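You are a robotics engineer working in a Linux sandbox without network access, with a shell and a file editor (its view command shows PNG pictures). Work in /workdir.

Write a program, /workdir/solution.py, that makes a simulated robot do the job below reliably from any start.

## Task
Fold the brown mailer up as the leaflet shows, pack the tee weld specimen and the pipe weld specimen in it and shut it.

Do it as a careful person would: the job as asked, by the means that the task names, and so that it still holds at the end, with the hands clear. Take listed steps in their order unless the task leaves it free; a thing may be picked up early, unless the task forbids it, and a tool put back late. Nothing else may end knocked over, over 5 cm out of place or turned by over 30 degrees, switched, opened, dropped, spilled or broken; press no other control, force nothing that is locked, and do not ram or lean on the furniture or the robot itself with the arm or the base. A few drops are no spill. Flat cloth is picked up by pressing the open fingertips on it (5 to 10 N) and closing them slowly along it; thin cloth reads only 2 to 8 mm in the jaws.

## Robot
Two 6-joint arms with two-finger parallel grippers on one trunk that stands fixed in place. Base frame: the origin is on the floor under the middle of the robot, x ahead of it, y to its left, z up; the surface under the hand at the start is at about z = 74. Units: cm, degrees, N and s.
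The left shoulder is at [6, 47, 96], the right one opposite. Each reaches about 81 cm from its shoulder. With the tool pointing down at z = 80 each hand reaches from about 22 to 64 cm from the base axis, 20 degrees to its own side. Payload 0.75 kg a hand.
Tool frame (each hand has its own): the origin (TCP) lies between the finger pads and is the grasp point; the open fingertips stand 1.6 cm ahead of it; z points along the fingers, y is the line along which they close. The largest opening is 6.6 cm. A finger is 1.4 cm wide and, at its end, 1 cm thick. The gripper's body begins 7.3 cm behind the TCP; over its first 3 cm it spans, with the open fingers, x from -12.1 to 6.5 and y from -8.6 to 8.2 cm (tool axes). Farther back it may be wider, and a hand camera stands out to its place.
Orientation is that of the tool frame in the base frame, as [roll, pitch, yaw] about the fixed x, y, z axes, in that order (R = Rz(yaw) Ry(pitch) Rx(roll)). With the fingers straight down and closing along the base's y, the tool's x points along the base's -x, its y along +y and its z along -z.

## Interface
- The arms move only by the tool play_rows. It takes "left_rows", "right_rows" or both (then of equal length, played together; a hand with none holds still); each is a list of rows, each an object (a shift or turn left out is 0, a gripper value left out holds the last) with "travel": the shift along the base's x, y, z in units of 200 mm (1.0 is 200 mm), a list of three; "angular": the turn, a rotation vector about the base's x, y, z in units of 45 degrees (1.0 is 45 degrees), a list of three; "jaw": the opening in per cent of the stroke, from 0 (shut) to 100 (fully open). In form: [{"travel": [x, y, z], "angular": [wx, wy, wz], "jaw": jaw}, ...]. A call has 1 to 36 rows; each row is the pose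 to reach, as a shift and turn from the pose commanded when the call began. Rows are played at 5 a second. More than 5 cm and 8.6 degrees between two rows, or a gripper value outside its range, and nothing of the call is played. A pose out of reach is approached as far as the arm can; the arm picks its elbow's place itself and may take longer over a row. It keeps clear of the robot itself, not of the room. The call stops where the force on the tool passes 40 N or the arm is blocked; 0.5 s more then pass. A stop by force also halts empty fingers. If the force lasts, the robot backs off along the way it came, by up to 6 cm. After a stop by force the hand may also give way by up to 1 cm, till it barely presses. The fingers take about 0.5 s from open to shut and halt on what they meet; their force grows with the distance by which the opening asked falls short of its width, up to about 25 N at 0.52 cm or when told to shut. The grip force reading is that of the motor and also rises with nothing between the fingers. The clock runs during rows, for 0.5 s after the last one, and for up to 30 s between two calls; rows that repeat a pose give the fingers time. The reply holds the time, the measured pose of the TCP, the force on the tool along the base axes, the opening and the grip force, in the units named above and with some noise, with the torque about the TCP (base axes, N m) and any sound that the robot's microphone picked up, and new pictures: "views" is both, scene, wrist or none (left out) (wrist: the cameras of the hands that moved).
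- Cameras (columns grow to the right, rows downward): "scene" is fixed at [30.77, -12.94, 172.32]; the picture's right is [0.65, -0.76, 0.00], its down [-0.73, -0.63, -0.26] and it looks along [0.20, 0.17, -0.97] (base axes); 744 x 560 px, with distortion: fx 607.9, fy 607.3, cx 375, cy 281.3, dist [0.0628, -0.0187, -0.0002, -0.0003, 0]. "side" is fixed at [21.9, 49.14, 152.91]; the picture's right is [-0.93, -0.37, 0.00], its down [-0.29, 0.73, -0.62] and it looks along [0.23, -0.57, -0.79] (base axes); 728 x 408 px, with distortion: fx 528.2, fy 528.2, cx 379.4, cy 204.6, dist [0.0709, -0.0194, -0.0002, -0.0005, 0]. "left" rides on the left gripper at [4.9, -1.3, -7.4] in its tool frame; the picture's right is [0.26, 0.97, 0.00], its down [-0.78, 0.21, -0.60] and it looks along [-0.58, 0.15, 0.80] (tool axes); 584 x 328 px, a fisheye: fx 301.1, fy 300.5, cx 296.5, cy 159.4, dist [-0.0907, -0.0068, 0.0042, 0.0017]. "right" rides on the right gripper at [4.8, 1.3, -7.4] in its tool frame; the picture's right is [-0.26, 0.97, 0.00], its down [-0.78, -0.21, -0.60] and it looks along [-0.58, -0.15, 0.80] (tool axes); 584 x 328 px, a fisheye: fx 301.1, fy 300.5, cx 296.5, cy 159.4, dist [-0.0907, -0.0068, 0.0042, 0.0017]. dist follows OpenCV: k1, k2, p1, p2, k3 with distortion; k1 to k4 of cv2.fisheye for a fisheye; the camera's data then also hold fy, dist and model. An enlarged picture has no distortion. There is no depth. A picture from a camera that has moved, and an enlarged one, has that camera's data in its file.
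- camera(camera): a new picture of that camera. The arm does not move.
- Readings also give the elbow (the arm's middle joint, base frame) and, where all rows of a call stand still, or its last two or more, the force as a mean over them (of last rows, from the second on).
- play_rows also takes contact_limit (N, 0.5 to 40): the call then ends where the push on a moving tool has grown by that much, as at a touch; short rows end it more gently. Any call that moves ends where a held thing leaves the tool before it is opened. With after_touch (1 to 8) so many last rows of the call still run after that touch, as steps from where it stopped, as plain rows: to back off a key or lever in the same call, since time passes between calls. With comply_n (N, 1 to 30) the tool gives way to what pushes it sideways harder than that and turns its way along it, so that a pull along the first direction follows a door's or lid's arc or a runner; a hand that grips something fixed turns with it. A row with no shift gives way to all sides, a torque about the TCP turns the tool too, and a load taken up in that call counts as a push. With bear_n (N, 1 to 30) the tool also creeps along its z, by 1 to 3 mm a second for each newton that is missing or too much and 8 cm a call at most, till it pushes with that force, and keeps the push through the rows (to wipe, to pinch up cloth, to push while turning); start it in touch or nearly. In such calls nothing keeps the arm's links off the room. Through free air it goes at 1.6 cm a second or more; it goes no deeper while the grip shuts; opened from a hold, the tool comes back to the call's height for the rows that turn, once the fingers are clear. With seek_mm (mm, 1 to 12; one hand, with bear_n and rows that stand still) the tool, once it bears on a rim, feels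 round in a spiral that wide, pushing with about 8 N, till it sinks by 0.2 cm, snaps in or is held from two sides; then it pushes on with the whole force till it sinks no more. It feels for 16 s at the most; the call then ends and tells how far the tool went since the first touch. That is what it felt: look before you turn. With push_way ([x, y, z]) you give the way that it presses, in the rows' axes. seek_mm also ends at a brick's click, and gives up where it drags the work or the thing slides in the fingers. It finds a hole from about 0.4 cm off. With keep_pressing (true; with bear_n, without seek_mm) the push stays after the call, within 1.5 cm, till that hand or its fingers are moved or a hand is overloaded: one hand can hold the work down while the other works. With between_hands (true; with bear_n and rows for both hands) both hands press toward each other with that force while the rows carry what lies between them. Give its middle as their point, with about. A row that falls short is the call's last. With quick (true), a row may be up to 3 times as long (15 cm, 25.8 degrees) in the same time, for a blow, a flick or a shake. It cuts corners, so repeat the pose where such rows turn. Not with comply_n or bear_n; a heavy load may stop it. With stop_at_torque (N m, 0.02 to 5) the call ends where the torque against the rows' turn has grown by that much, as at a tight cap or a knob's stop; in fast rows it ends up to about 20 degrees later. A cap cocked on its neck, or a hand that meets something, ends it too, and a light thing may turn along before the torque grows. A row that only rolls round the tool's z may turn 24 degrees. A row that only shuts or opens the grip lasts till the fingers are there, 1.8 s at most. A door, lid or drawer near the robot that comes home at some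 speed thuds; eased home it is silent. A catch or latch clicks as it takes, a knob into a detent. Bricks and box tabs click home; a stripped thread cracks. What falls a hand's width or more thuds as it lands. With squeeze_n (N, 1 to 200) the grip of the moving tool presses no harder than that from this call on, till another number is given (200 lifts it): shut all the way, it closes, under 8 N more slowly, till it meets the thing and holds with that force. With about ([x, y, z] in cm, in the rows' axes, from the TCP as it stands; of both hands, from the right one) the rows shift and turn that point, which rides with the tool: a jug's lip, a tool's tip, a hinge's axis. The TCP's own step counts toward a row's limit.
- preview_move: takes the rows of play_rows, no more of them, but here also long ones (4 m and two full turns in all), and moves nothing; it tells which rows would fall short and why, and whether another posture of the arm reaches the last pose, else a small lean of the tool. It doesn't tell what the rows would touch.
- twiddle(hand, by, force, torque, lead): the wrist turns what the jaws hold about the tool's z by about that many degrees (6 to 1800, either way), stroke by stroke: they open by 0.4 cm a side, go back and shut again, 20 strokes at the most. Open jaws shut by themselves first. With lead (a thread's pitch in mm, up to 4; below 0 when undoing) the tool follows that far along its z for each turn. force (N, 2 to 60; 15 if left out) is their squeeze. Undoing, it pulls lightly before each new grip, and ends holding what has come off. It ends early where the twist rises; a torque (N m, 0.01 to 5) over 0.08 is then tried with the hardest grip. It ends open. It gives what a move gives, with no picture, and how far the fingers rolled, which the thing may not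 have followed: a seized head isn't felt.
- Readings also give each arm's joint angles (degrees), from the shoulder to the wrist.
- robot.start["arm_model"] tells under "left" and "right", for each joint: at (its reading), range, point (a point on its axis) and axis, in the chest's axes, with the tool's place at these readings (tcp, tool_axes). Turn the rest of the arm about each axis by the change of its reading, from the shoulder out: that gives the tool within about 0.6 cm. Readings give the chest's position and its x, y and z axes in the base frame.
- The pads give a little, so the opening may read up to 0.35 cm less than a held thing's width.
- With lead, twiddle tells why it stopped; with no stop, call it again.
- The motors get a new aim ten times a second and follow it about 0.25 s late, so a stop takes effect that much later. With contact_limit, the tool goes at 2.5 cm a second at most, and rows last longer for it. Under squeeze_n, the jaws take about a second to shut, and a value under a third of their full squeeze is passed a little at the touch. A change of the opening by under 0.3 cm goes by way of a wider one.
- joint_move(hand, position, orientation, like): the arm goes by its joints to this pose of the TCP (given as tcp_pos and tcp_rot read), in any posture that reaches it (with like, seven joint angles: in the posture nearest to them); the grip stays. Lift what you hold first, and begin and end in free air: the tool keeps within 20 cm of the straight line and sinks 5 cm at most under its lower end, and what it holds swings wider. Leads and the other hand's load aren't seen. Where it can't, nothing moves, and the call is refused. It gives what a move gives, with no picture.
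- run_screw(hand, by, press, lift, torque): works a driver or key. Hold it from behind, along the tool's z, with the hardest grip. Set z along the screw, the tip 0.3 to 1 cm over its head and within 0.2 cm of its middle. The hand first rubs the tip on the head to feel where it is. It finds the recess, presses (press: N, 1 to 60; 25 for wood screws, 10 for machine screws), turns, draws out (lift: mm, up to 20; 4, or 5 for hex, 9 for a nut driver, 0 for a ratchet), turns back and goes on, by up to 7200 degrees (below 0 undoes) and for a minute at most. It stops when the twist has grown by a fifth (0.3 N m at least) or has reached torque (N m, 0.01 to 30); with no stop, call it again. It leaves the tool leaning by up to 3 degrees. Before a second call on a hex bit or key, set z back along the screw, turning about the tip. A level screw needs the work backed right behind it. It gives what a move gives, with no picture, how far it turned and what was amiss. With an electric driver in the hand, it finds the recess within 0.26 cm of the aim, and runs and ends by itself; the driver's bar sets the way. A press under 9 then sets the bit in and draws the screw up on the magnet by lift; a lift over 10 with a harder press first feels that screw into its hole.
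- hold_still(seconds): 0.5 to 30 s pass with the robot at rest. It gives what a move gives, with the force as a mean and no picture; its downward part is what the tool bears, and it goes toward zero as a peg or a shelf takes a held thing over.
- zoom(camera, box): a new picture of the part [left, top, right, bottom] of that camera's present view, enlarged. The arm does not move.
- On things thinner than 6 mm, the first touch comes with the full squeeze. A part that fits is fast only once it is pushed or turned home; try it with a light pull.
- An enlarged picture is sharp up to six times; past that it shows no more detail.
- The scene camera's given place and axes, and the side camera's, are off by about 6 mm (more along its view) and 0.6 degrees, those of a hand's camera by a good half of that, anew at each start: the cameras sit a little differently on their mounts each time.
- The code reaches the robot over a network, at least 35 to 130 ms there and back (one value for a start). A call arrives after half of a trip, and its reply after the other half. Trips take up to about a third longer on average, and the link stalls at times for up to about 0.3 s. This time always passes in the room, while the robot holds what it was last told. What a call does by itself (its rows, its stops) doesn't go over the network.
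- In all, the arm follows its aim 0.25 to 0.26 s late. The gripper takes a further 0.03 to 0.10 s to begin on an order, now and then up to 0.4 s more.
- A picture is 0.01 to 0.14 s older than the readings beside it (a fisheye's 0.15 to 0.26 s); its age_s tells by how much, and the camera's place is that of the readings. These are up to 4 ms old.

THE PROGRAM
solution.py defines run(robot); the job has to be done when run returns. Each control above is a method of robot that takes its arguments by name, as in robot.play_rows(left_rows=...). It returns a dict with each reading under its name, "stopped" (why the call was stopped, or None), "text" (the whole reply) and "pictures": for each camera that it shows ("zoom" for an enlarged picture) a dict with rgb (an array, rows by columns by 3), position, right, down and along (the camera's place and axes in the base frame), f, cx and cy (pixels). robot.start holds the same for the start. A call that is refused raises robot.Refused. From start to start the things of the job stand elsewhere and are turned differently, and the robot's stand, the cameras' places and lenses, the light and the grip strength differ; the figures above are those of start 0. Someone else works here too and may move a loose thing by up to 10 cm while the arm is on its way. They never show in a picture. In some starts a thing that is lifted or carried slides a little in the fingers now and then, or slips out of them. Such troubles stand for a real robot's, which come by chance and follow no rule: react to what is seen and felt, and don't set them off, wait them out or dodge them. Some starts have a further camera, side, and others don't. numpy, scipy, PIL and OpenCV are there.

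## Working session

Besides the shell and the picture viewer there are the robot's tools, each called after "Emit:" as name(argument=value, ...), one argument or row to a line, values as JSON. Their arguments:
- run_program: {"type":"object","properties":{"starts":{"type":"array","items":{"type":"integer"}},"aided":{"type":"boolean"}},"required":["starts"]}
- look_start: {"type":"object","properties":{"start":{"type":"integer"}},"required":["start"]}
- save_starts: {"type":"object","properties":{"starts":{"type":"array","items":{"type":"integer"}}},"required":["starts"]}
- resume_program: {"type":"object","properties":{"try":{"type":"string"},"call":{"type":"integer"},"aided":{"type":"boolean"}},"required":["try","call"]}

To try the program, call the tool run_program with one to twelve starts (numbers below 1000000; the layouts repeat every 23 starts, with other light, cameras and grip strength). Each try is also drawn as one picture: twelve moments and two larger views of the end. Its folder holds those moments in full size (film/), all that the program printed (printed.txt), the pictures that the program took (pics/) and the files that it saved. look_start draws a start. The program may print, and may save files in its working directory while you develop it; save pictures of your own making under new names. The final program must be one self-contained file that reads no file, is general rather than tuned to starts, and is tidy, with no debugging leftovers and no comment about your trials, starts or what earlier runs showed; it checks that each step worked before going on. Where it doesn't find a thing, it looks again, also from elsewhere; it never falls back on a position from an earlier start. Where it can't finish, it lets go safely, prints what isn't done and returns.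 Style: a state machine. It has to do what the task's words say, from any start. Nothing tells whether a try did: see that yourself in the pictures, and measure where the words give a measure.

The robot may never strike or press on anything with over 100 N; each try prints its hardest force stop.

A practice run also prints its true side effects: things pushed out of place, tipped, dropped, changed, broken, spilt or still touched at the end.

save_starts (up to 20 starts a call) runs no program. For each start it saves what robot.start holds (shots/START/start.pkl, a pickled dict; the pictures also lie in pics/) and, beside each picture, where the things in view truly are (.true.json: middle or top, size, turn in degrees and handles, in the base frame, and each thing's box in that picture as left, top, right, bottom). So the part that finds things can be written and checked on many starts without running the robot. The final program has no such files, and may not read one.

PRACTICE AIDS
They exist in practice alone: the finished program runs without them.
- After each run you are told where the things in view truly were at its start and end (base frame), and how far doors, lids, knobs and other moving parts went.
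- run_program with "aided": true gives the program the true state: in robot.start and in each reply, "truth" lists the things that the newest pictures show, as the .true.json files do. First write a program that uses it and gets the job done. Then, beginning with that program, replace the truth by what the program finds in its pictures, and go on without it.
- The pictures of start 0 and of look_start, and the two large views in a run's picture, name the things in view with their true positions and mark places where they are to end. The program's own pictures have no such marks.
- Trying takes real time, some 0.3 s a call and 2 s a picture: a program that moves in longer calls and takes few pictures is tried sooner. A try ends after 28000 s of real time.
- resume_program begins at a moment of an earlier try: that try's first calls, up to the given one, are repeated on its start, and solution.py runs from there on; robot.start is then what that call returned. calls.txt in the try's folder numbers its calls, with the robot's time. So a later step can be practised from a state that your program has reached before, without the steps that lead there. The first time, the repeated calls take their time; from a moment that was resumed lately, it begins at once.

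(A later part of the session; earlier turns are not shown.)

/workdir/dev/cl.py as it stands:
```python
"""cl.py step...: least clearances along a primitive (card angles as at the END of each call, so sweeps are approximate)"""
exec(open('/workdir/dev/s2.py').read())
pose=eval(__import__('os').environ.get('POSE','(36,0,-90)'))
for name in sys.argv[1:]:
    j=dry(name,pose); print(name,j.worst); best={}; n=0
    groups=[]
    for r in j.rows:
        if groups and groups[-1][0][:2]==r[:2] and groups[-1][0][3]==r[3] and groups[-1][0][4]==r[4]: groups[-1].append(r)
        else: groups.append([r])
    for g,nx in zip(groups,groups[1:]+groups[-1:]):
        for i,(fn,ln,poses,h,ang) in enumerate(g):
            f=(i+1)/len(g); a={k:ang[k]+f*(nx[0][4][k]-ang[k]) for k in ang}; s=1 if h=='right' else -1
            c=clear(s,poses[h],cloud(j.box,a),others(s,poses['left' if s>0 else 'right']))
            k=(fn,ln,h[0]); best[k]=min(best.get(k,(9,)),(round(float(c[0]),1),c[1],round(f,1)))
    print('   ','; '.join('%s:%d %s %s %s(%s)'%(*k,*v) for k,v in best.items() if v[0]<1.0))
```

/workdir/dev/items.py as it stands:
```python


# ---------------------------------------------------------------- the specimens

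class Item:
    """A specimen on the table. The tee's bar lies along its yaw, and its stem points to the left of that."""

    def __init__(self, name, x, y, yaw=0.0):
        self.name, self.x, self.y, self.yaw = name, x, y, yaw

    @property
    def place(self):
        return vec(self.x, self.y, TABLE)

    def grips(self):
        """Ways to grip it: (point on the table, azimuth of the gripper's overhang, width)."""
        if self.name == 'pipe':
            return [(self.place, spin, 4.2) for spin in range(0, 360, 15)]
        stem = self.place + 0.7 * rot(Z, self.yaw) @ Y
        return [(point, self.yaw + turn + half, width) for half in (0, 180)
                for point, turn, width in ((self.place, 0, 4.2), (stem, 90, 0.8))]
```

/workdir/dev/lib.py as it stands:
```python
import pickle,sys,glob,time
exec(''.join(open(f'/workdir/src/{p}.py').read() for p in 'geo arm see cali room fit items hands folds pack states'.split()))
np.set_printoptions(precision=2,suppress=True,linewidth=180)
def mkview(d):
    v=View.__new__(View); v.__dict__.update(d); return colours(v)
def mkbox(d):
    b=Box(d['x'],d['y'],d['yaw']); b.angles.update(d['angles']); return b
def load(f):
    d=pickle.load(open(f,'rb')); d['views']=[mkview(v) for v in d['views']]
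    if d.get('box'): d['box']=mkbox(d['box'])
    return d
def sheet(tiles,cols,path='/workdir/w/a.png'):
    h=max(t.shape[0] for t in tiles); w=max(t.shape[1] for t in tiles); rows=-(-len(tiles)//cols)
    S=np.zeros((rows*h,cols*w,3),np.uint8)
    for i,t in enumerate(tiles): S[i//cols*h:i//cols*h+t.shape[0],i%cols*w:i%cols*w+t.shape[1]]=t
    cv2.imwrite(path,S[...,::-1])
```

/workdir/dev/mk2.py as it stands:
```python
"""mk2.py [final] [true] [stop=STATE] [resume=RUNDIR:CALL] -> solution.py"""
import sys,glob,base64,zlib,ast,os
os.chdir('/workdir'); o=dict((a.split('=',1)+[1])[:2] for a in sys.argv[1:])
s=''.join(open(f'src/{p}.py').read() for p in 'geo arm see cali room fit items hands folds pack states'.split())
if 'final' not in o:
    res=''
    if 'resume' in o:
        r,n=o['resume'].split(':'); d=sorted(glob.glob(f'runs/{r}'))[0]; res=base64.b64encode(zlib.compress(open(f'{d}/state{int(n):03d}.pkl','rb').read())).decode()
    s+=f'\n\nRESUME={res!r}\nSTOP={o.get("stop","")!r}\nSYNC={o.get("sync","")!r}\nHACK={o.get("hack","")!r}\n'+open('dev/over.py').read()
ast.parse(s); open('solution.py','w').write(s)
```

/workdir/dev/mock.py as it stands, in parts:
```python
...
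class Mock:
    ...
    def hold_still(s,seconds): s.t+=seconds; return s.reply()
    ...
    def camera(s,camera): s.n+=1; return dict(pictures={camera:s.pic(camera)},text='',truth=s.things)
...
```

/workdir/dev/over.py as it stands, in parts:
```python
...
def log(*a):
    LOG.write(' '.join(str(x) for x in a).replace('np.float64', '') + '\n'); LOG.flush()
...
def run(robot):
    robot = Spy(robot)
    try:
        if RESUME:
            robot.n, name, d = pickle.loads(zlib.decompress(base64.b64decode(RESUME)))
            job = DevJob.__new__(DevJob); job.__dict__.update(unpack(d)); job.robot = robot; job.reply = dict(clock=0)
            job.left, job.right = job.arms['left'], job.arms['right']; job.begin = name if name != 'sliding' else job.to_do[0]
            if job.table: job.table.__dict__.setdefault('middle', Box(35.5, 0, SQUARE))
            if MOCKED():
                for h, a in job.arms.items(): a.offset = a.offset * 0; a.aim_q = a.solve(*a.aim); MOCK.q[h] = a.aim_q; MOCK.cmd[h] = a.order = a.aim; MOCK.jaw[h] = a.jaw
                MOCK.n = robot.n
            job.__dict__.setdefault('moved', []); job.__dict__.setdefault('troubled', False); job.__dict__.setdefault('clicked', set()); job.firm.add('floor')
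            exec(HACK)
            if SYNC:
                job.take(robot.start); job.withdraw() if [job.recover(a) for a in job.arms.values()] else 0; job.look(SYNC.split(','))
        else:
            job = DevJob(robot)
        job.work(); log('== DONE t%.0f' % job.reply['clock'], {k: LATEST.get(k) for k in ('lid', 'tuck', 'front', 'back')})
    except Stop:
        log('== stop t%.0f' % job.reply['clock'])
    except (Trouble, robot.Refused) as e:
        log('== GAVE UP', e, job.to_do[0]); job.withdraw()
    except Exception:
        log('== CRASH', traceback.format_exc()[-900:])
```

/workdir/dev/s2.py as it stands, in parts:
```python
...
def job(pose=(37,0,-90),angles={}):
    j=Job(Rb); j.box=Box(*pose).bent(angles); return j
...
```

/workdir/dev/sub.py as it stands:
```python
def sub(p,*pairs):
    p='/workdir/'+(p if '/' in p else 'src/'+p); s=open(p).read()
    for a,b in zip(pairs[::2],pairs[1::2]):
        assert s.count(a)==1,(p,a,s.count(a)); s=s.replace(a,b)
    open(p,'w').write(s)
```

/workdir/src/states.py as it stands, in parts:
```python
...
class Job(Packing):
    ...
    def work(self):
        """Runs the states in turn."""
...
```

View /workdir/w/a.png

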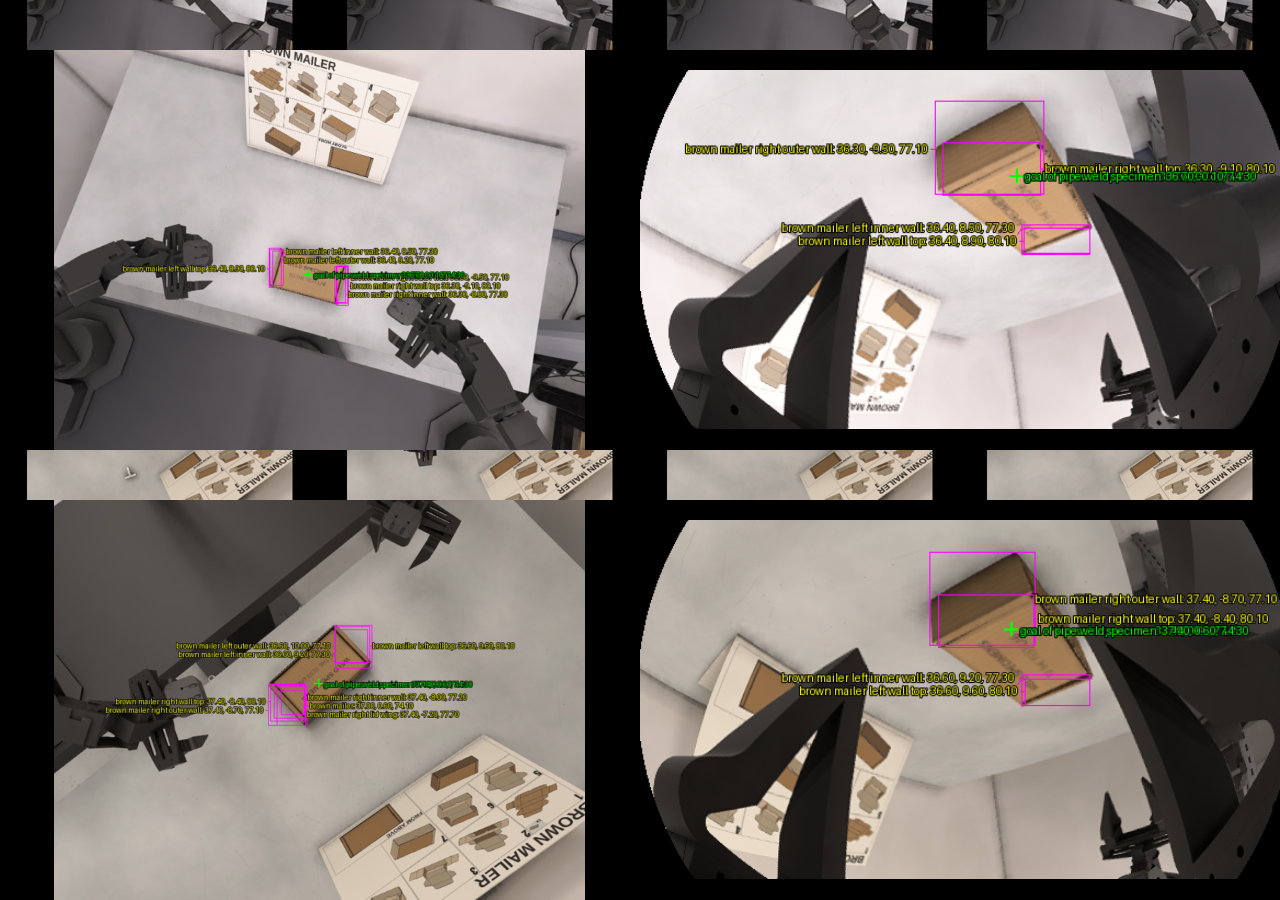

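```bash
cd /workdir; cat src/pack.py; grep -n "class Table" -A48 src/items.py
```

```text
# ---------------------------------------------------------------- handling the specimens

SPECIMENS = ('tee', 'pipe')
LEAN = 16


class Packing(Folds):

    def __init__(self, robot):
        super().__init__(robot)
        self.items = {}

    def on_floor(self, item):
        x, y, _ = np.abs(self.box.local(item.place))
        return x < 8 and y < 4.5

    def in_box(self, name):
        return self.on_floor(self.items[name])

    def hand_view(self, arm):
        self.wait(0.7)
        return Shot(arm, self.picture(arm.name)).view

    def look_inside(self, arm):
        """Looks for the specimens on the mailer's floor; returns the names of those that lie there."""
        self.travel({arm: (self.at(1, 0, -3, 10), self.box.R @ tool(270, 26, 90), OPEN)})
        view = self.hand_view(arm)
        found = [find_item(view, name, self.box.origin, 8, True) for name in SPECIMENS]
        found = {item.name: item for item in found if item.merit > 0 and self.on_floor(item)}
        self.items.update(found)
        return list(found)

    def find_items(self, names):
        """Looks for specimens with the scene camera, moving the arms aside to one place after another."""
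        missing = list(names)
        for which in range(len(PARKING)):
            self.travel({arm: self.park_pose(arm, which) for arm in self.arms.values()})
            last = [self.items[name].place for name in missing if name in self.items]
            for middle in last + [vec(48, -27, TABLE), vec(48, 27, TABLE)]:
                view = self.overhead(middle, 30)
                for on_card in (False, True)[:1 + (which > 0)]:
                    for item in [find_item(view, name, middle, 36, on_card) for name in missing]:
                        if item.merit > 0:
                            self.items[item.name] = item
                            missing.remove(item.name)
                if not missing:
                    return
        raise Trouble('the %s specimen was not found' % missing[0])

    def close_look(self, arm, item):
        view = self.hand_view(arm)
        for radius, on_card in ((4, False), (12, False), (12, True)):
            seen = find_item(view, item.name, item.place, radius, on_card)
            if seen.merit > -0.05:
                return seen
        return None

    def grip_for(self, item):
        """The best way to take a specimen: the arm, its pose, its tilt and the width to be held."""
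        others = [other.place + Z for other in self.items.values() if other.name != item.name]
        leaflet = self.table.leaflet[gaps(self.table.leaflet, [item.place]) < 22]
        leaflet = [p + vec(0.5 * h - 3.5, 0, h) for p in leaflet[::3] for h in (2, 8, 14)]
        for arm in sorted(self.arms.values(), key=lambda arm: arm.side * (self.box.y - item.y)):
            points, ways = np.vstack([self.obstacles(arm), *others, *leaflet]), []
            for tilt in (LEAN, 0, -16, 32, -32, 42):
                for point, spin, width in item.grips():
                    R = tool(spin, tilt, spin + 180)
                    tip = point + (0.1 + clearance(R, 0)) * Z + 0.5 * R[:, 2] * (1, 1, 0)
                    qs = [arm.solve(tip + h * Z, R, HOME, 6) for h in (0, 9)]
                    if all(q is not None and q[4] > 20 for q in qs):
                        room = min(room_around(tip + h * Z, R, OPEN, points) for h in (0, 4.5, 9))
                        worth = 40 * min(room, 2) - abs(tilt - LEAN) - 2 * width - 0.1 * abs(qs[0][5] + 120 * arm.side)
                        ways.append((worth, arm, tip, R, tilt, width))
            if ways:
                return max(ways, key=lambda way: way[0])[1:]
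        raise Trouble('the %s specimen is out of reach' % item.name)

    def hover(self, name):
        """Brings a hand over a specimen, looking at it on the way down; returns the grip, or None if it has moved."""
        item = self.items[name]
        arm, tip, R, tilt, width = self.grip_for(item)
        self.travel({arm: (tip + 9 * Z, R, OPEN)})
        for _ in range(2):
            seen = self.close_look(arm, item)
            self.items[name] = seen or item
            if not seen or np.linalg.norm(seen.place - item.place) > 1.5 or abs(wrap(seen.yaw - item.yaw)) > 12:
                self.go(arm, (vec(*arm.aim[0][:2], tip[2] + 9),), speed=10)
                return None
            turn = rot(Z, wrap(seen.yaw - item.yaw))
            item, tip, R = seen, seen.place + turn @ (tip - item.place), turn @ R
            self.go(arm, (tip + 4 * Z, R), speed=10)
        self.settle(arm)
        return arm, tip, R, tilt, width

    def pick(self, name):
        """Takes a specimen off the table."""
        grip = self.hover(name) or self.hover(name) or self.hover(name)
        if not grip:
            raise Trouble('the %s specimen is not where it was seen' % name)
        arm, tip, R, tilt, width = grip
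        self.go(arm, (tip,), speed=5)
        self.go(arm, (None, None, 0), speed=8, hold=3, squeeze_n=200)
        if not width - 0.7 < arm.gap < width + 0.9:
            raise Trouble('the %s specimen is not in the fingers' % name)
        self.go(arm, (tip + 3 * Z,), speed=6, carrying=True)
        return arm, tip, R, tilt

    def stow(self, name):
        """Sets a specimen down at the nearest free spot that is in easy reach."""
        arm, tip, R, _ = self.pick(name)
        item, spots = self.items[name], self.table.bare
        reach = gaps(spots, arm.points[1:2])
        room = np.minimum(gaps(spots, self.table.in_use(self.box)) - 7, gaps(spots, self.table.leaflet) - 12)
        room = np.minimum(room, gaps(spots, self.table.barred) - 4)
        room = np.minimum(room, gaps(spots, [other.place for other in self.items.values() if other is not item]) - 10)
        cost = 10 * np.maximum(-room, 0) + 10 * np.maximum(np.abs(reach - 45) - 7, 0) + gaps(spots, [item.place])
        for spot in spots[np.argsort(cost)[:40]]:
            for yaw in (0, 30, -30, 60, -60):
                there = spot + rot(Z, yaw) @ (tip - item.place), rot(Z, yaw) @ R
                if all(arm.solve(there[0] + h * Z, there[1], margin=6) is not None for h in (0, 8)):
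                    self.go(arm, (there[0] + 3 * Z, there[1]), (there[0] + 0.2 * Z,), speed=8, carrying=True)
                    self.items[name] = Item(name, *spot[:2], item.yaw + yaw)
                    self.go(arm, (None, None, OPEN), speed=6, hold=1)
                    self.rise(arm, by=8)
                    self.travel({arm: self.park_pose(arm)})
                    return
        self.go(arm, (tip,), speed=6)
        raise Trouble('there is no spot for the %s specimen' % name)

    def pack(self, name):
        """Lays a specimen on the mailer's floor, beside the other one."""
        arm, _, _, tilt = self.pick(name)
        packed = [self.box.local(self.items[other].place)[0] for other in SPECIMENS if other != name and self.in_box(other)]
        s = -np.sign(packed[0]) if packed else -arm.side
        R = self.box.R @ tool(270, LEAN, 90)
        tip = self.at(s, 3.2, 0.2, CARD + 0.2 + clearance(R, 0) + 2.3 * sind(abs(LEAN - tilt)))
        self.go(arm, (arm.aim[0] + 4.5 * Z,), speed=8, carrying=True)
        self.travel({arm: (tip + self.way(0, -1.5, 7.5), R)}, carrying=True)
        self.settle(arm)
        self.go(arm, (tip + self.way(0, -0.5, 3),), (tip,), speed=6, carrying=True)
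        self.go(arm, (None, None, min(arm.gap + 1.2, OPEN)), speed=4, hold=2)
        self.go(arm, (tip + self.way(0, -2, 9),), speed=10)
        self.look_inside(arm)
102:class Table:
103-    """Where the table is bare, where the leaflet's pictures are, and where the mailer is to be worked on."""
104-
105-    def __init__(self, view, box):
106-        grid = table_grid(1.0, (10, 85), (-60, 60)).reshape(-1, 3)
107-        pixels = view.project(grid)
108-        seen, blank = view.inside(pixels), gaps(grid, card_points(box)) < 1.6
109-        brown, light = sample(view.brown, pixels), sample(view.light, pixels)
110-        around = np.median(light[seen & ~blank & (gaps(grid, card_points(box)) < 5)])
111-        self.leaflet = grid[seen & (brown > 0.6) & (gaps(grid, card_points(box)) > 3) & (grid[:, 0] > box.x)]
112-        bare = blank | (seen & (light > 0.8 * around))
113-        self.bare, self.barred = grid[bare], grid[~bare]
114-        self.flat = min((Box(x, y, SQUARE) for x in np.arange(29.5, 35.1, 0.5) for y in range(-6, 7, 2)), key=self.drawbacks)
115-        self.work, self.middle = Box(36.0, self.flat.y, SQUARE), Box(35.5, 0, SQUARE)
116-
117-    def drawbacks(self, flat):
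118-        """Of a place for the flat blank: it must lie on the table and clear of the leaflet."""
119-        borne = np.r_[flat.world([(x, y, 0) for x in (-14, 14) for y in (-3, 0, 3)]),
120-                      Box(36.0, flat.y, SQUARE).world([(-19, y, 0) for y in (-6, 0, 6)])]
121-        crowded = max(4.5 - gaps(flat.world(RIM[0]), self.leaflet).min(), 0)
122-        return 5 * crowded + (gaps(borne, self.bare) > 0.8).sum() + 0.1 * abs(flat.y) + 0.2 * (35 - flat.x)
123-
124-    def in_use(self, box):
125-        """Points over which the mailer or the fingers will pass."""
126-        places = [box.toward(self.flat, f) for f in np.linspace(0, 1, 9)] + [self.work]
127-        reach = [(s * x, y, 0) for s in (1, -1) for x in (12, 16, 20, 24, 27) for y in (-7, 0, 7) if x < 21 or y == 0]
128-        return np.concatenate([card_points(Box(b.x, b.y, b.yaw)) for b in places]
129-                              + [self.work.world(reach), self.flat.world(reach + [(15, 16.7, 0)])])
```

```bash
cd /workdir; POSES='[(36,0,-90),(36,6,-90),(37.5,7.5,-90),(36,6,-84),(36,6,-96),(36,-6,-90),(37.5,-7.5,-90)]' python3 dev/reach.py raise_front set_front set_back earsR earsL startL lockR relockR lockL repress slide; grep -h "table flat" runs/0[56]*/log.txt | awk '{print $3,$4,$5,$6}' | sort | uniq -c; grep -n -B3 -A12 "cannot reach" runs/065_start93/log.txt | cut -c1-170 | head -40
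```

```text
raise_front   15   12    6   11   14    4  -20 |  left hand cannot reach [52.4 -3.5 76.2] | raise_front:1407 l j2=54
set_front     26   19   15   17   20   19   15 | hold_down:1433 l j2=53 | hold_down:1433 l j2=43
set_back      10   15   13   19   10   15   13 | set_back:1483 l j2=59 | set_back:1483 r j2=59
earsR         13   17   17   15   10   10   11 | fold_ear:1533 r j6=-160 | fold_ear:1533 r j6=-157
earsL         14   10   11    5   10   17   17 | fold_ear:1533 l j6=-165 | fold_ear:1533 l j6=-156
startL        20    9    6   15    2   28   30 | raise_side:1589 l j6=-168 | raise_side:1589 l j6=-150
lockR         10    5    0   -3   10    9    6 | straighten_back:1548 r j2=71 | straighten_back:1548 r j2=58
relockR       10    5    0   -3   10   10    9 | straighten_back:1548 r j2=71 | straighten_back:1548 r j2=58
lockL         20    9    6   17    2   22   19 | roll_side:1617 l j6=-168 | raise_side:1589 l j6=-150
repress       10    5    0   -3   10   14   12 | straighten_back:1548 r j2=71 | straighten_back:1548 r j2=58
slide         26   28   28   18   28   28   28 | hold_wall:1498 l j6=152 | hold_wall:1500 l j6=144
      4 [29.5 0. 74. ]
      3 [29.5 6. 74. ]
      2 [30.5 0. 74. ]
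      3 [31. 0. 74.] leaflet
      3 [32. 0. 74.] leaflet
      1 [32. 2. 74.] leaflet
      4 [33. 0. 74.] leaflet
      1 [33. 2. 74.] leaflet
      1 [35. -4. 74.] leaflet
      2 [35. -6. 74.] leaflet
     20 [35. 0. 74.] leaflet
190-  hold_wall #328 t703 l[-5.4 -5.4 3.1] e[0.1 -0.1 0.] g0.6 |
191-  hold_wall #329 t704 l[-5.4 -5.3 3.2] e[0.1 0. 0.] g0.2 | front=86
192-  straighten_back.travel #330 t707 r[14.4 7.9 4.5] e[0.1 -0. -0.4] g0.0 |
193:!! trouble: the right hand cannot reach [45.  -0.4 77.9] @ ['lock_side', 'straighten_back', 'plan']
194-  withdraw #331 t710 r[20.9 11.1 9.8] e[0.1 -0.1 -0.4] g2.0 | box(36.7 6.3 74.2 -86 0)
195-  withdraw #332 t712 l[-7.5 -6. 12.9] e[0. -0.1 0.1] g2.2 | front=83
196-  look.travel #333 t718 r[22.8 -6. 19.1] e[-0.1 0.1 0.1] g6.5 l[-21. -3. 19.3] e[-0. 0.1 0.3] g6.6 |
197-LOOK #337 q[0.69] (37.0 6.3 -86) outerR=-1 innerR=1 | err
198-!! not reached: locking the right side
199->> sliding #337 t719
200-  hold_wall #338 t727 l[-2.1 -5.1 7.5] e[-0.1 0.2 -0.1] g4.1 |
201-  hold_wall #341 t733 l[-1.9 -5.6 3.4] e[0.1 -0.3 0.2] g0.6 |
202-  hold_wall #342 t734 l[-2. -5.5 3.4] e[0. -0.2 0.2] g0.3 | back=80 front=86
203-  slide #343 t736 l[-2. -5.2 3.4] e[0. 0.1 0.3] g0.3 | box(36.0 6.1 74.2 -89 0)
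204-  leave_wall #344 t739 l[-1.9 -5.6 14.2] e[0.1 -0.3 0.1] g4.0 | front=83
205-  look.travel #345 t745 r[22.9 -4.5 18.9] e[-0.1 0. -0.1] g6.5 l[-20.8 -4.6 19.3] e[0.2 -0.1 0.3] g6.6 |
```

```bash
cd /workdir; python3 - <<'E'
exec(open('dev/sub.py').read())
sub('dev/over.py',"""        job.work(); log('== DONE""","""        job.work(); robot.hold_still(seconds=30); robot.camera(camera='scene'); log('== DONE""")
E
python3 dev/cl.py earsR earsL; python3 dev/mk2.py; OMP_NUM_THREADS=1 timeout 550 python3 dev/mock.py 14 14 2>&1 | tail -3; tail -2 w/mock14/log.txt
```

```text
earsR (np.float64(13.487751097666973), 'fold_ear:1533 r j6=-157')
    hold_wall:1500 l 0.1 roo/front(1.0); hold_wall:1501 l 0.1 roo/front(0.5); fold_ear:1533 r 0.6 bul/wingR(1.0); fold_ear:1535 r 0.6 tip/bearR(0.3)
earsL (np.float64(13.503142403738735), 'fold_ear:1533 l j6=-156')
    hold_wall:1500 r 0.1 roo/front(1.0); hold_wall:1501 r 0.1 roo/front(0.5); fold_ear:1533 l 0.6 tip/bearL(0.7); fold_ear:1535 l 0.6 tip/bearL(0.3)
calls 422 pictures 73 time 839
LOOK #420 q[1.0] (36.0 0.0 -90) lid=90 tuck=90
== DONE t809 {'lid': -0.0, 'tuck': None, 'front': -0.0, 'back': -0.0}
```

Emit:
run_program(
  starts=[117,118,120,121,122,124,129,131,132,134,135,136],
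  aided=true,
)

```text
start 117: the program ran to its end; ended at 1148 s after 516 calls; force stops 0; side effects: none; picture: runs/066_start117/film.png
truly, at the start (base frame, cm): brown mailer middle [29.4, -6.2, 74.1], turned -89.0 degrees; tee weld specimen middle [41.7, -25.7, 74.8], turned 108.0 degrees; brown mailer inside top [29.8, -6.2, 74.3], turned -89.0 degrees; pipe weld specimen middle [51.2, 15.7, 74.8], turned -28.0 degrees; brown mailer left back ear middle [37.2, 5.1, 74.1], turned to 0.0 degrees (shut 90.0, open 0.0); brown mailer left lid wing middle [45.3, 4.3, 74.1], turned to 0.0 degrees (shut 90.0, open 0.0); brown mailer left inner wall middle [29.2, 12.6, 74.1], turned to -0.0 degrees (shut 90.0, open 0.0); brown mailer left wall top middle [29.2, 9.4, 74.1], turned to -0.0 degrees (shut 90.0, open 0.0); brown mailer left outer wall middle [29.3, 6.1, 74.1], turned to -0.0 degrees (shut 90.0, open 0.0); brown mailer right back ear middle [37.4, -17.4, 74.1], turned to 0.0 degrees (shut 90.0, open 0.0); brown mailer right outer wall middle [29.5, -18.5, 74.1], turned to -0.0 degrees (shut 90.0, open 0.0); brown mailer right wall top middle [29.5, -21.8, 74.1], turned to -0.0 degrees (shut 90.0, open 0.0); brown mailer right inner wall middle [29.5, -25.0, 74.1], turned to -0.0 degrees (shut 90.0, open 0.0); brown mailer right lid wing middle [45.5, -16.4, 74.1], turned to 0.0 degrees (shut 90.0, open 0.0); brown mailer back wall middle [37.5, -6.1, 74.1], turned to -0.0 degrees (shut 90.0, open 0.0); brown mailer lid middle [45.4, -6.0, 74.1], turned to -0.0 degrees (shut 90.0, open 0.0)
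truly, at the end (base frame, cm): brown mailer middle [35.5, 0.5, 74.1], turned -89.0 degrees; tee weld specimen middle [34.4, -3.1, 75.1], turned -89.0 degrees; brown mailer inside top [35.9, 0.5, 74.3], turned -89.0 degrees; pipe weld specimen middle [34.8, 3.9, 75.1], turned -42.0 degrees; brown mailer left wall top middle [35.3, 9.5, 80.1], turned to 83.3 degrees (shut 90.0, open 0.0); brown mailer right wall top middle [35.7, -8.5, 80.1], turned to 83.5 degrees (shut 90.0, open 0.0); brown mailer left front ear middle [32.4, 9.4, 77.0], turned to 89.4 degrees (shut 90.0, open 0.0); brown mailer left outer wall middle [35.3, 9.8, 77.1], turned to 89.6 degrees (shut 90.0, open 0.0); brown mailer right front ear middle [32.8, -8.6, 77.0], turned to 89.4 degrees (shut 90.0, open 0.0); brown mailer left lid wing middle [35.4, 8.7, 77.7], turned to 90.2 degrees (shut 90.0, open 0.0); brown mailer left inner wall middle [35.3, 9.1, 77.3], turned to 95.9 degrees (shut 90.0, open 0.0); brown mailer right outer wall middle [35.8, -8.9, 77.1], turned to 89.6 degrees (shut 90.0, open 0.0); brown mailer right inner wall middle [35.7, -8.2, 77.3], turned to 95.8 degrees (shut 90.0, open 0.0); brown mailer right lid wing middle [35.8, -7.6, 77.7], turned to 93.4 degrees (shut 90.0, open 0.0); brown mailer left back ear middle [38.1, 9.6, 76.9], turned to 89.5 degrees (shut 90.0, open 0.0); brown mailer right back ear middle [38.6, -8.5, 76.9], turned to 89.5 degrees (shut 90.0, open 0.0)
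truly, parts that move: brown mailer left back ear turns from 90 (shut) to 0 (open) degrees: 0 at the start, -28.1 to 143.8 on the way, 89.5 at the end; brown mailer left lid wing turns from 90 (shut) to 0 (open) degrees: 0 at the start, 0 to 166.8 on the way, 90.2 at the end; brown mailer left inner wall turns from 90 (shut) to 0 (open) degrees: -0 at the start, -0 to 110.5 on the way, 95.9 at the end; brown mailer left wall top turns from 90 (shut) to 0 (open) degrees: -0 at the start, -0.8 to 97.8 on the way, 83.3 at the end; brown mailer left outer wall turns from 90 (shut) to 0 (open) degrees: -0 at the start, -1.1 to 90.4 on the way, 89.6 at the end; brown mailer right back ear turns from 90 (shut) to 0 (open) degrees: 0 at the start, -28.1 to 145.4 on the way, 89.5 at the end; brown mailer right outer wall turns from 90 (shut) to 0 (open) degrees: -0 at the start, -0.1 to 90.3 on the way, 89.6 at the end; brown mailer right wall top turns from 90 (shut) to 0 (open) degrees: -0 at the start, -0 to 99 on the way, 83.5 at the end

start 118: the program ran to its end; ended at 1274 s after 581 calls; force stops 0; side effects: none; picture: runs/066_start118/film.png
truly, at the start (base frame, cm): brown mailer middle [29.4, -3.3, 74.1], turned -72.0 degrees; tee weld specimen middle [44.4, -31.8, 74.8], turned 138.0 degrees; brown mailer inside top [29.8, -3.2, 74.3], turned -72.0 degrees; pipe weld specimen middle [51.6, 13.6, 74.8], turned 30.0 degrees; brown mailer left wall top middle [24.7, 11.5, 74.1], turned to -0.0 degrees (shut 90.0, open 0.0); brown mailer left outer wall middle [25.7, 8.4, 74.1], turned to -0.0 degrees (shut 90.0, open 0.0); brown mailer left inner wall middle [23.7, 14.6, 74.1], turned to -0.0 degrees (shut 90.0, open 0.0); brown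 mailer left back ear middle [33.6, 9.8, 74.1], turned to 0.0 degrees (shut 90.0, open 0.0); brown mailer right wall top middle [34.2, -18.1, 74.1], turned to -0.0 degrees (shut 90.0, open 0.0); brown mailer right outer wall middle [33.2, -15.0, 74.1], turned to -0.0 degrees (shut 90.0, open 0.0); brown mailer right front ear middle [25.3, -16.4, 74.1], turned to -0.0 degrees (shut 90.0, open 0.0); brown mailer right inner wall middle [35.2, -21.2, 74.1], turned to -0.0 degrees (shut 90.0, open 0.0); brown mailer left front ear middle [18.4, 5.0, 74.1], turned to -0.0 degrees (shut 90.0, open 0.0); brown mailer left lid wing middle [41.6, 11.5, 74.1], turned to 0.0 degrees (shut 90.0, open 0.0); brown mailer right back ear middle [40.5, -11.6, 74.1], turned to 0.0 degrees (shut 90.0, open 0.0); brown mailer back wall middle [37.2, -0.8, 74.1], turned to -0.0 degrees (shut 90.0, open 0.0)
truly, at the end (base frame, cm): brown mailer middle [36.4, 0.4, 74.1], turned -89.0 degrees; tee weld specimen middle [36.5, -2.8, 75.1], turned 92.0 degrees; brown mailer inside top [36.8, 0.4, 74.3], turned -89.0 degrees; pipe weld specimen middle [35.8, 3.7, 75.1], turned 17.0 degrees; brown mailer left wall top middle [36.2, 9.4, 80.0], turned to 93.2 degrees (shut 90.0, open 0.0); brown mailer right wall top middle [36.6, -8.7, 80.1], turned to 83.8 degrees (shut 90.0, open 0.0); brown mailer left front ear middle [33.3, 9.3, 77.0], turned to 89.4 degrees (shut 90.0, open 0.0); brown mailer left outer wall middle [36.2, 9.7, 77.1], turned to 89.5 degrees (shut 90.0, open 0.0); brown mailer left lid wing middle [36.4, 8.6, 77.7], turned to 89.1 degrees (shut 90.0, open 0.0); brown mailer left inner wall middle [36.2, 9.0, 77.1], turned to 86.1 degrees (shut 90.0, open 0.0); brown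 mailer right front ear middle [33.7, -8.7, 77.0], turned to 89.4 degrees (shut 90.0, open 0.0); brown mailer right outer wall middle [36.7, -9.0, 77.1], turned to 89.6 degrees (shut 90.0, open 0.0); brown mailer left back ear middle [39.1, 9.4, 76.9], turned to 89.5 degrees (shut 90.0, open 0.0); brown mailer right inner wall middle [36.6, -8.3, 77.3], turned to 95.5 degrees (shut 90.0, open 0.0); brown mailer right lid wing middle [36.7, -7.4, 77.7], turned to 100.9 degrees (shut 90.0, open 0.0); brown mailer right back ear middle [39.5, -8.6, 76.9], turned to 89.5 degrees (shut 90.0, open 0.0)
truly, parts that move: brown mailer left wall top turns from 90 (shut) to 0 (open) degrees: -0 at the start, -0.7 to 98.7 on the way, 93.2 at the end; brown mailer left outer wall turns from 90 (shut) to 0 (open) degrees: -0 at the start, -0.9 to 90.1 on the way, 89.5 at the end; brown mailer left inner wall turns from 90 (shut) to 0 (open) degrees: -0 at the start, -0 to 110.2 on the way, 86.1 at the end; brown mailer left back ear turns from 90 (shut) to 0 (open) degrees: 0 at the start, -28 to 142.4 on the way, 89.5 at the end; brown mailer right wall top turns from 90 (shut) to 0 (open) degrees: -0 at the start, -0 to 98.7 on the way, 83.8 at the end; brown mailer right outer wall turns from 90 (shut) to 0 (open) degrees: -0 at the start, -0.1 to 90.3 on the way, 89.6 at the end; brown mailer right front ear turns from 90 (shut) to 0 (open) degrees: -0 at the start, -14.7 to 151 on the way, 89.4 at the end; brown mailer right inner wall turns from 90 (shut) to 0 (open) degrees: -0 at the start, -0 to 109.4 on the way, 95.5 at the end

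start 120: the program ran to its end; ended at 1308 s after 576 calls; force stops 0; side effects: none; picture: runs/066_start120/film.png
truly, at the start (base frame, cm): brown mailer middle [39.0, -1.8, 74.1], turned -52.0 degrees; tee weld specimen middle [63.0, -19.2, 74.8], turned -164.0 degrees; brown mailer inside top [39.3, -1.6, 74.3], turned -52.0 degrees; pipe weld specimen middle [54.4, 22.1, 74.8], turned 105.0 degrees; monitor power key middle [54.3, -69.4, 102.2], slid to -0.0 (shut 0.0, open 0.2); teaching monitor middle [37.7, -96.5, 121.9], turned to 0.0 degrees (shut -8.0, open 3.0); screen lift column middle [46.4, -99.7, 93.3], slid to -0.0 (shut -5.0, open 15.0); short square tube offcut middle [-8.0, 76.0, 106.1], turned 180.0 degrees
truly, at the end (base frame, cm): brown mailer middle [36.6, 0.4, 74.1], turned -88.0 degrees; tee weld specimen middle [37.1, -3.0, 75.1], turned 91.0 degrees; brown mailer inside top [37.0, 0.5, 74.3], turned -88.0 degrees; pipe weld specimen middle [35.5, 3.6, 75.1], turned 92.0 degrees; brown mailer left wall top middle [36.4, 9.5, 80.1], turned to 81.7 degrees (shut 90.0, open 0.0); brown mailer right wall top middle [36.9, -8.6, 80.1], turned to 84.7 degrees (shut 90.0, open 0.0); brown mailer left front ear middle [33.4, 9.4, 77.0], turned to 89.4 degrees (shut 90.0, open 0.0); brown mailer left outer wall middle [36.4, 9.8, 77.1], turned to 89.6 degrees (shut 90.0, open 0.0); brown mailer left inner wall middle [36.4, 9.1, 77.3], turned to 97.5 degrees (shut 90.0, open 0.0); brown mailer left lid wing middle [36.5, 8.3, 77.7], turned to 99.7 degrees (shut 90.0, open 0.0); brown mailer right front ear middle [34.0, -8.7, 77.0], turned to 89.4 degrees (shut 90.0, open 0.0); brown mailer right outer wall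 middle [36.9, -8.9, 77.1], turned to 89.5 degrees (shut 90.0, open 0.0); brown mailer left back ear middle [39.2, 9.5, 76.9], turned to 89.5 degrees (shut 90.0, open 0.0); brown mailer right lid wing middle [37.0, -7.8, 77.7], turned to 89.0 degrees (shut 90.0, open 0.0); brown mailer right inner wall middle [36.9, -8.2, 77.2], turned to 94.6 degrees (shut 90.0, open 0.0); brown mailer right back ear middle [39.8, -8.5, 76.9], turned to 89.5 degrees (shut 90.0, open 0.0)
truly, parts that move: monitor power key slides from 0 (shut) to 2 (open) mm: -0 at the start, -0 to -0 on the way, -0 at the end; teaching monitor turns from -8 (shut) to 3 (open) degrees: 0 at the start, 0 to 0 on the way, 0 at the end; screen lift column slides from -50 (shut) to 150 (open) mm: -0 at the start, -0 to -0 on the way, -0 at the end; brown mailer left inner wall turns from 90 (shut) to 0 (open) degrees: -0 at the start, -0 to 110.5 on the way, 97.5 at the end; brown mailer left lid wing turns from 90 (shut) to 0 (open) degrees: 0 at the start, 0 to 168.8 on the way, 99.7 at the end; brown mailer left back ear turns from 90 (shut) to 0 (open) degrees: 0 at the start, -29.8 to 145.3 on the way, 89.5 at the end; brown mailer left wall top turns from 90 (shut) to 0 (open) degrees: -0 at the start, -0.9 to 99.1 on the way, 81.7 at the end; brown mailer left outer wall turns from 90 (shut) to 0 (open) degrees: -0 at the start, -0.4 to 90.4 on the way, 89.6 at the end

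start 121: the program ran to its end; ended at 1220 s after 570 calls; force stops 0; side effects: none; picture: runs/066_start121/film.png
truly, at the start (base frame, cm): brown mailer middle [35.2, -5.2, 74.1], turned -116.0 degrees; tee weld specimen middle [37.4, -36.9, 74.8], turned 137.0 degrees; brown mailer inside top [35.6, -5.4, 74.3], turned -116.0 degrees; pipe weld specimen middle [59.8, 18.2, 74.8], turned 57.0 degrees; brown mailer right lid wing middle [45.0, -21.6, 74.1], turned to 0.0 degrees (shut 90.0, open 0.0); brown mailer right back ear middle [37.3, -18.8, 74.1], turned to 0.0 degrees (shut 90.0, open 0.0); brown mailer right inner wall middle [26.8, -22.0, 74.1], turned to 0.0 degrees (shut 90.0, open 0.0); brown mailer right wall top middle [28.3, -19.1, 74.1], turned to -0.0 degrees (shut 90.0, open 0.0); brown mailer right outer wall middle [29.7, -16.2, 74.1], turned to -0.0 degrees (shut 90.0, open 0.0); brown mailer lid middle [49.6, -12.3, 74.1], turned to -0.0 degrees (shut 90.0, open 0.0); brown mailer tuck flap middle [56.4, -15.7, 74.1], turned to -0.0 degrees (shut 90.0, open 0.0); brown mailer back wall middle [42.5, -8.8, 74.1], turned to -0.0 degrees (shut 90.0, open 0.0); brown mailer right front ear middle [23.1, -11.7, 74.1], turned to -0.0 degrees (shut 90.0, open 0.0); brown mailer left lid wing middle [54.2, -3.1, 74.1], turned to 0.0 degrees (shut 90.0, open 0.0)
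truly, at the end (base frame, cm): brown mailer middle [35.5, 0.2, 74.1], turned -90.0 degrees; tee weld specimen middle [37.4, -36.9, 74.8], turned 137.0 degrees; brown mailer inside top [35.9, 0.3, 74.3], turned -90.0 degrees; pipe weld specimen middle [51.4, 23.4, 74.8], turned 58.0 degrees; brown mailer left lid wing middle [41.4, 10.6, 85.0], turned to 0.6 degrees (shut 90.0, open 0.0); brown mailer right lid wing middle [41.3, -10.0, 85.0], turned to 5.7 degrees (shut 90.0, open 0.0); brown mailer left wall top middle [35.4, 9.3, 80.1], turned to 80.0 degrees (shut 90.0, open 0.0); brown mailer right wall top middle [35.5, -8.8, 80.1], turned to 82.0 degrees (shut 90.0, open 0.0); brown mailer left front ear middle [32.4, 9.2, 77.0], turned to 89.4 degrees (shut 90.0, open 0.0); brown mailer left outer wall middle [35.4, 9.6, 77.1], turned to 89.6 degrees (shut 90.0, open 0.0); brown mailer right front ear middle [32.5, -8.8, 77.0], turned to 89.4 degrees (shut 90.0, open 0.0); brown mailer right outer wall middle [35.5, -9.1, 77.1], turned to 89.5 degrees (shut 90.0, open 0.0); brown mailer left inner wall middle [35.4, 8.9, 77.3], turned to 99.2 degrees (shut 90.0, open 0.0); brown mailer right inner wall middle [35.5, -8.4, 77.3], turned to 97.2 degrees (shut 90.0, open 0.0); brown mailer left back ear middle [38.5, 9.3, 77.1], turned to 89.4 degrees (shut 90.0, open 0.0); brown mailer right back ear middle [38.6, -8.7, 77.1], turned to 89.4 degrees (shut 90.0, open 0.0)
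truly, parts that move: brown mailer right lid wing turns from 90 (shut) to 0 (open) degrees: 0 at the start, -15.2 to 82.8 on the way, 5.7 at the end; brown mailer right back ear turns from 90 (shut) to 0 (open) degrees: 0 at the start, -19.7 to 145.6 on the way, 89.4 at the end; brown mailer right inner wall turns from 90 (shut) to 0 (open) degrees: 0 at the start, 0 to 110 on the way, 97.2 at the end; brown mailer right wall top turns from 90 (shut) to 0 (open) degrees: -0 at the start, -0 to 95.5 on the way, 82 at the end; brown mailer right outer wall turns from 90 (shut) to 0 (open) degrees: -0 at the start, -0.1 to 90.3 on the way, 89.5 at the end; brown mailer lid turns from 90 (shut) to 0 (open) degrees: -0 at the start, -0.3 to 8.3 on the way, -0 at the end; brown mailer tuck flap turns from 90 (shut) to 0 (open) degrees: -0 at the start, -0 to 0.1 on the way, 0 at the end; brown mailer back wall turns from 90 (shut) to 0 (open) degrees: -0 at the start, -0 to 144.9 on the way, 85.4 at the end

start 122: the program ran to its end; ended at 1231 s after 565 calls; force stops 1, the hardest at 40 N; side effects: none; picture: runs/066_start122/film.png
truly, at the start (base frame, cm): brown mailer middle [37.6, -12.5, 74.1], turned -103.0 degrees; tee weld specimen middle [52.3, -32.7, 74.8], turned -21.0 degrees; brown mailer inside top [38.0, -12.6, 74.3], turned -103.0 degrees; pipe weld specimen middle [52.1, 21.7, 74.8], turned -51.0 degrees; brown mailer right outer wall middle [34.9, -24.5, 74.1], turned to -0.0 degrees (shut 90.0, open 0.0); brown mailer left front ear middle [32.4, 0.2, 74.1], turned to -0.0 degrees (shut 90.0, open 0.0); brown mailer left inner wall middle [41.8, 5.8, 74.1], turned to -0.0 degrees (shut 90.0, open 0.0); brown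 mailer right wall top middle [34.1, -27.7, 74.1], turned to -0.0 degrees (shut 90.0, open 0.0); brown mailer left wall top middle [41.1, 2.7, 74.1], turned to -0.0 degrees (shut 90.0, open 0.0); brown mailer right back ear middle [42.9, -25.2, 74.1], turned to 0.0 degrees (shut 90.0, open 0.0); brown mailer left outer wall middle [40.4, -0.5, 74.1], turned to -0.0 degrees (shut 90.0, open 0.0); brown mailer right front ear middle [27.3, -21.7, 74.1], turned to -0.0 degrees (shut 90.0, open 0.0); brown mailer right inner wall middle [33.4, -30.8, 74.1], turned to -0.0 degrees (shut 90.0, open 0.0); brown mailer back wall middle [45.5, -14.3, 74.1], turned to -0.0 degrees (shut 90.0, open 0.0); brown mailer front wall middle [29.8, -10.7, 74.1], turned to 0.0 degrees (shut 90.0, open 0.0); brown mailer right lid wing middle [51.0, -26.2, 74.1], turned to 0.0 degrees (shut 90.0, open 0.0)
truly, at the end (base frame, cm): brown mailer middle [36.1, 0.8, 74.1], turned -89.0 degrees; tee weld specimen middle [34.7, -2.4, 75.1], turned -89.0 degrees; brown mailer inside top [36.5, 0.8, 74.3], turned -89.0 degrees; pipe weld specimen middle [34.9, 4.1, 75.1], turned -67.0 degrees; brown mailer left wall top middle [36.0, 9.8, 80.1], turned to 83.5 degrees (shut 90.0, open 0.0); brown mailer right wall top middle [36.2, -8.2, 80.1], turned to 84.3 degrees (shut 90.0, open 0.0); brown mailer left front ear middle [33.0, 9.8, 77.0], turned to 89.4 degrees (shut 90.0, open 0.0); brown mailer left outer wall middle [36.0, 10.2, 77.1], turned to 89.6 degrees (shut 90.0, open 0.0); brown mailer left lid wing middle [36.1, 9.0, 77.7], turned to 89.0 degrees (shut 90.0, open 0.0); brown mailer left inner wall middle [36.0, 9.4, 77.3], turned to 95.7 degrees (shut 90.0, open 0.0); brown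 mailer right front ear middle [33.2, -8.2, 77.0], turned to 89.4 degrees (shut 90.0, open 0.0); brown mailer right outer wall middle [36.2, -8.6, 77.1], turned to 89.6 degrees (shut 90.0, open 0.0); brown mailer right inner wall middle [36.1, -7.8, 77.3], turned to 94.9 degrees (shut 90.0, open 0.0); brown mailer left back ear middle [38.8, 9.8, 76.9], turned to 89.5 degrees (shut 90.0, open 0.0); brown mailer right lid wing middle [36.2, -7.3, 77.7], turned to 93.9 degrees (shut 90.0, open 0.0); brown mailer right back ear middle [39.0, -8.2, 76.9], turned to 89.5 degrees (shut 90.0, open 0.0)
truly, parts that move: brown mailer right outer wall turns from 90 (shut) to 0 (open) degrees: -0 at the start, -0.1 to 90.3 on the way, 89.6 at the end; brown mailer left front ear turns from 90 (shut) to 0 (open) degrees: -0 at the start, -17.3 to 151.2 on the way, 89.4 at the end; brown mailer left inner wall turns from 90 (shut) to 0 (open) degrees: -0 at the start, -0.1 to 110.3 on the way, 95.7 at the end; brown mailer right wall top turns from 90 (shut) to 0 (open) degrees: -0 at the start, -0 to 97.9 on the way, 84.3 at the end; brown mailer left wall top turns from 90 (shut) to 0 (open) degrees: -0 at the start, -0.8 to 98.4 on the way, 83.5 at the end; brown mailer right back ear turns from 90 (shut) to 0 (open) degrees: 0 at the start, -24.1 to 143.6 on the way, 89.5 at the end; brown mailer left outer wall turns from 90 (shut) to 0 (open) degrees: -0 at the start, -0.1 to 90.4 on the way, 89.6 at the end; brown mailer right front ear turns from 90 (shut) to 0 (open) degrees: -0 at the start, -17.3 to 153 on the way, 89.4 at the end

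start 124: the program ran to its end; ended at 1135 s after 498 calls; force stops 0; side effects: none; picture: runs/066_start124/film.png
truly, at the start (base frame, cm): brown mailer middle [32.7, -14.4, 74.1], turned -78.0 degrees; tee weld specimen middle [52.4, -40.0, 74.8], turned -166.0 degrees; brown mailer inside top [33.1, -14.3, 74.3], turned -78.0 degrees; pipe weld specimen middle [43.7, 13.5, 74.8], turned -90.0 degrees; brown mailer left wall top middle [29.6, 0.9, 74.1], turned to -0.0 degrees (shut 90.0, open 0.0); brown mailer left outer wall middle [30.2, -2.3, 74.1], turned to -0.0 degrees (shut 90.0, open 0.0); brown mailer left inner wall middle [28.9, 4.0, 74.1], turned to -0.0 degrees (shut 90.0, open 0.0); brown mailer left front ear middle [22.6, -5.0, 74.1], turned to -0.0 degrees (shut 90.0, open 0.0); brown mailer left back ear middle [38.2, -1.8, 74.1], turned to 0.0 degrees (shut 90.0, open 0.0); brown mailer right inner wall middle [36.4, -32.8, 74.1], turned to -0.0 degrees (shut 90.0, open 0.0); brown mailer right wall top middle [35.8, -29.7, 74.1], turned to -0.0 degrees (shut 90.0, open 0.0); brown mailer right back ear middle [42.7, -23.8, 74.1], turned to 0.0 degrees (shut 90.0, open 0.0); brown mailer right outer wall middle [35.1, -26.4, 74.1], turned to -0.0 degrees (shut 90.0, open 0.0); brown mailer front wall middle [24.8, -16.0, 74.1], turned to 0.0 degrees (shut 90.0, open 0.0); brown mailer back wall middle [40.6, -12.8, 74.1], turned to -0.0 degrees (shut 90.0, open 0.0); brown mailer left lid wing middle [46.4, -1.0, 74.1], turned to 0.0 degrees (shut 90.0, open 0.0)
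truly, at the end (base frame, cm): brown mailer middle [37.4, 0.4, 74.1], turned -91.0 degrees; tee weld specimen middle [37.8, -2.9, 75.1], turned 89.0 degrees; brown mailer inside top [37.8, 0.4, 74.3], turned -91.0 degrees; pipe weld specimen middle [37.6, 3.8, 75.1], turned 104.0 degrees; brown mailer left wall top middle [37.5, 9.4, 80.1], turned to 81.7 degrees (shut 90.0, open 0.0); brown mailer right wall top middle [37.2, -8.7, 80.1], turned to 85.1 degrees (shut 90.0, open 0.0); brown mailer left front ear middle [34.6, 9.4, 77.0], turned to 89.4 degrees (shut 90.0, open 0.0); brown mailer left outer wall middle [37.5, 9.7, 77.1], turned to 89.6 degrees (shut 90.0, open 0.0); brown mailer left inner wall middle [37.5, 9.0, 77.3], turned to 97.6 degrees (shut 90.0, open 0.0); brown mailer left lid wing middle [37.6, 8.3, 77.7], turned to 98.4 degrees (shut 90.0, open 0.0); brown mailer right front ear middle [34.3, -8.6, 77.0], turned to 89.4 degrees (shut 90.0, open 0.0); brown mailer right outer wall middle [37.2, -9.0, 77.1], turned to 89.5 degrees (shut 90.0, open 0.0); brown mailer right inner wall middle [37.2, -8.3, 77.2], turned to 94.2 degrees (shut 90.0, open 0.0); brown mailer right lid wing middle [37.4, -7.7, 77.7], turned to 92.6 degrees (shut 90.0, open 0.0); brown mailer left back ear middle [40.4, 9.3, 76.9], turned to 89.5 degrees (shut 90.0, open 0.0); brown mailer right back ear middle [40.1, -8.7, 76.9], turned to 89.5 degrees (shut 90.0, open 0.0)
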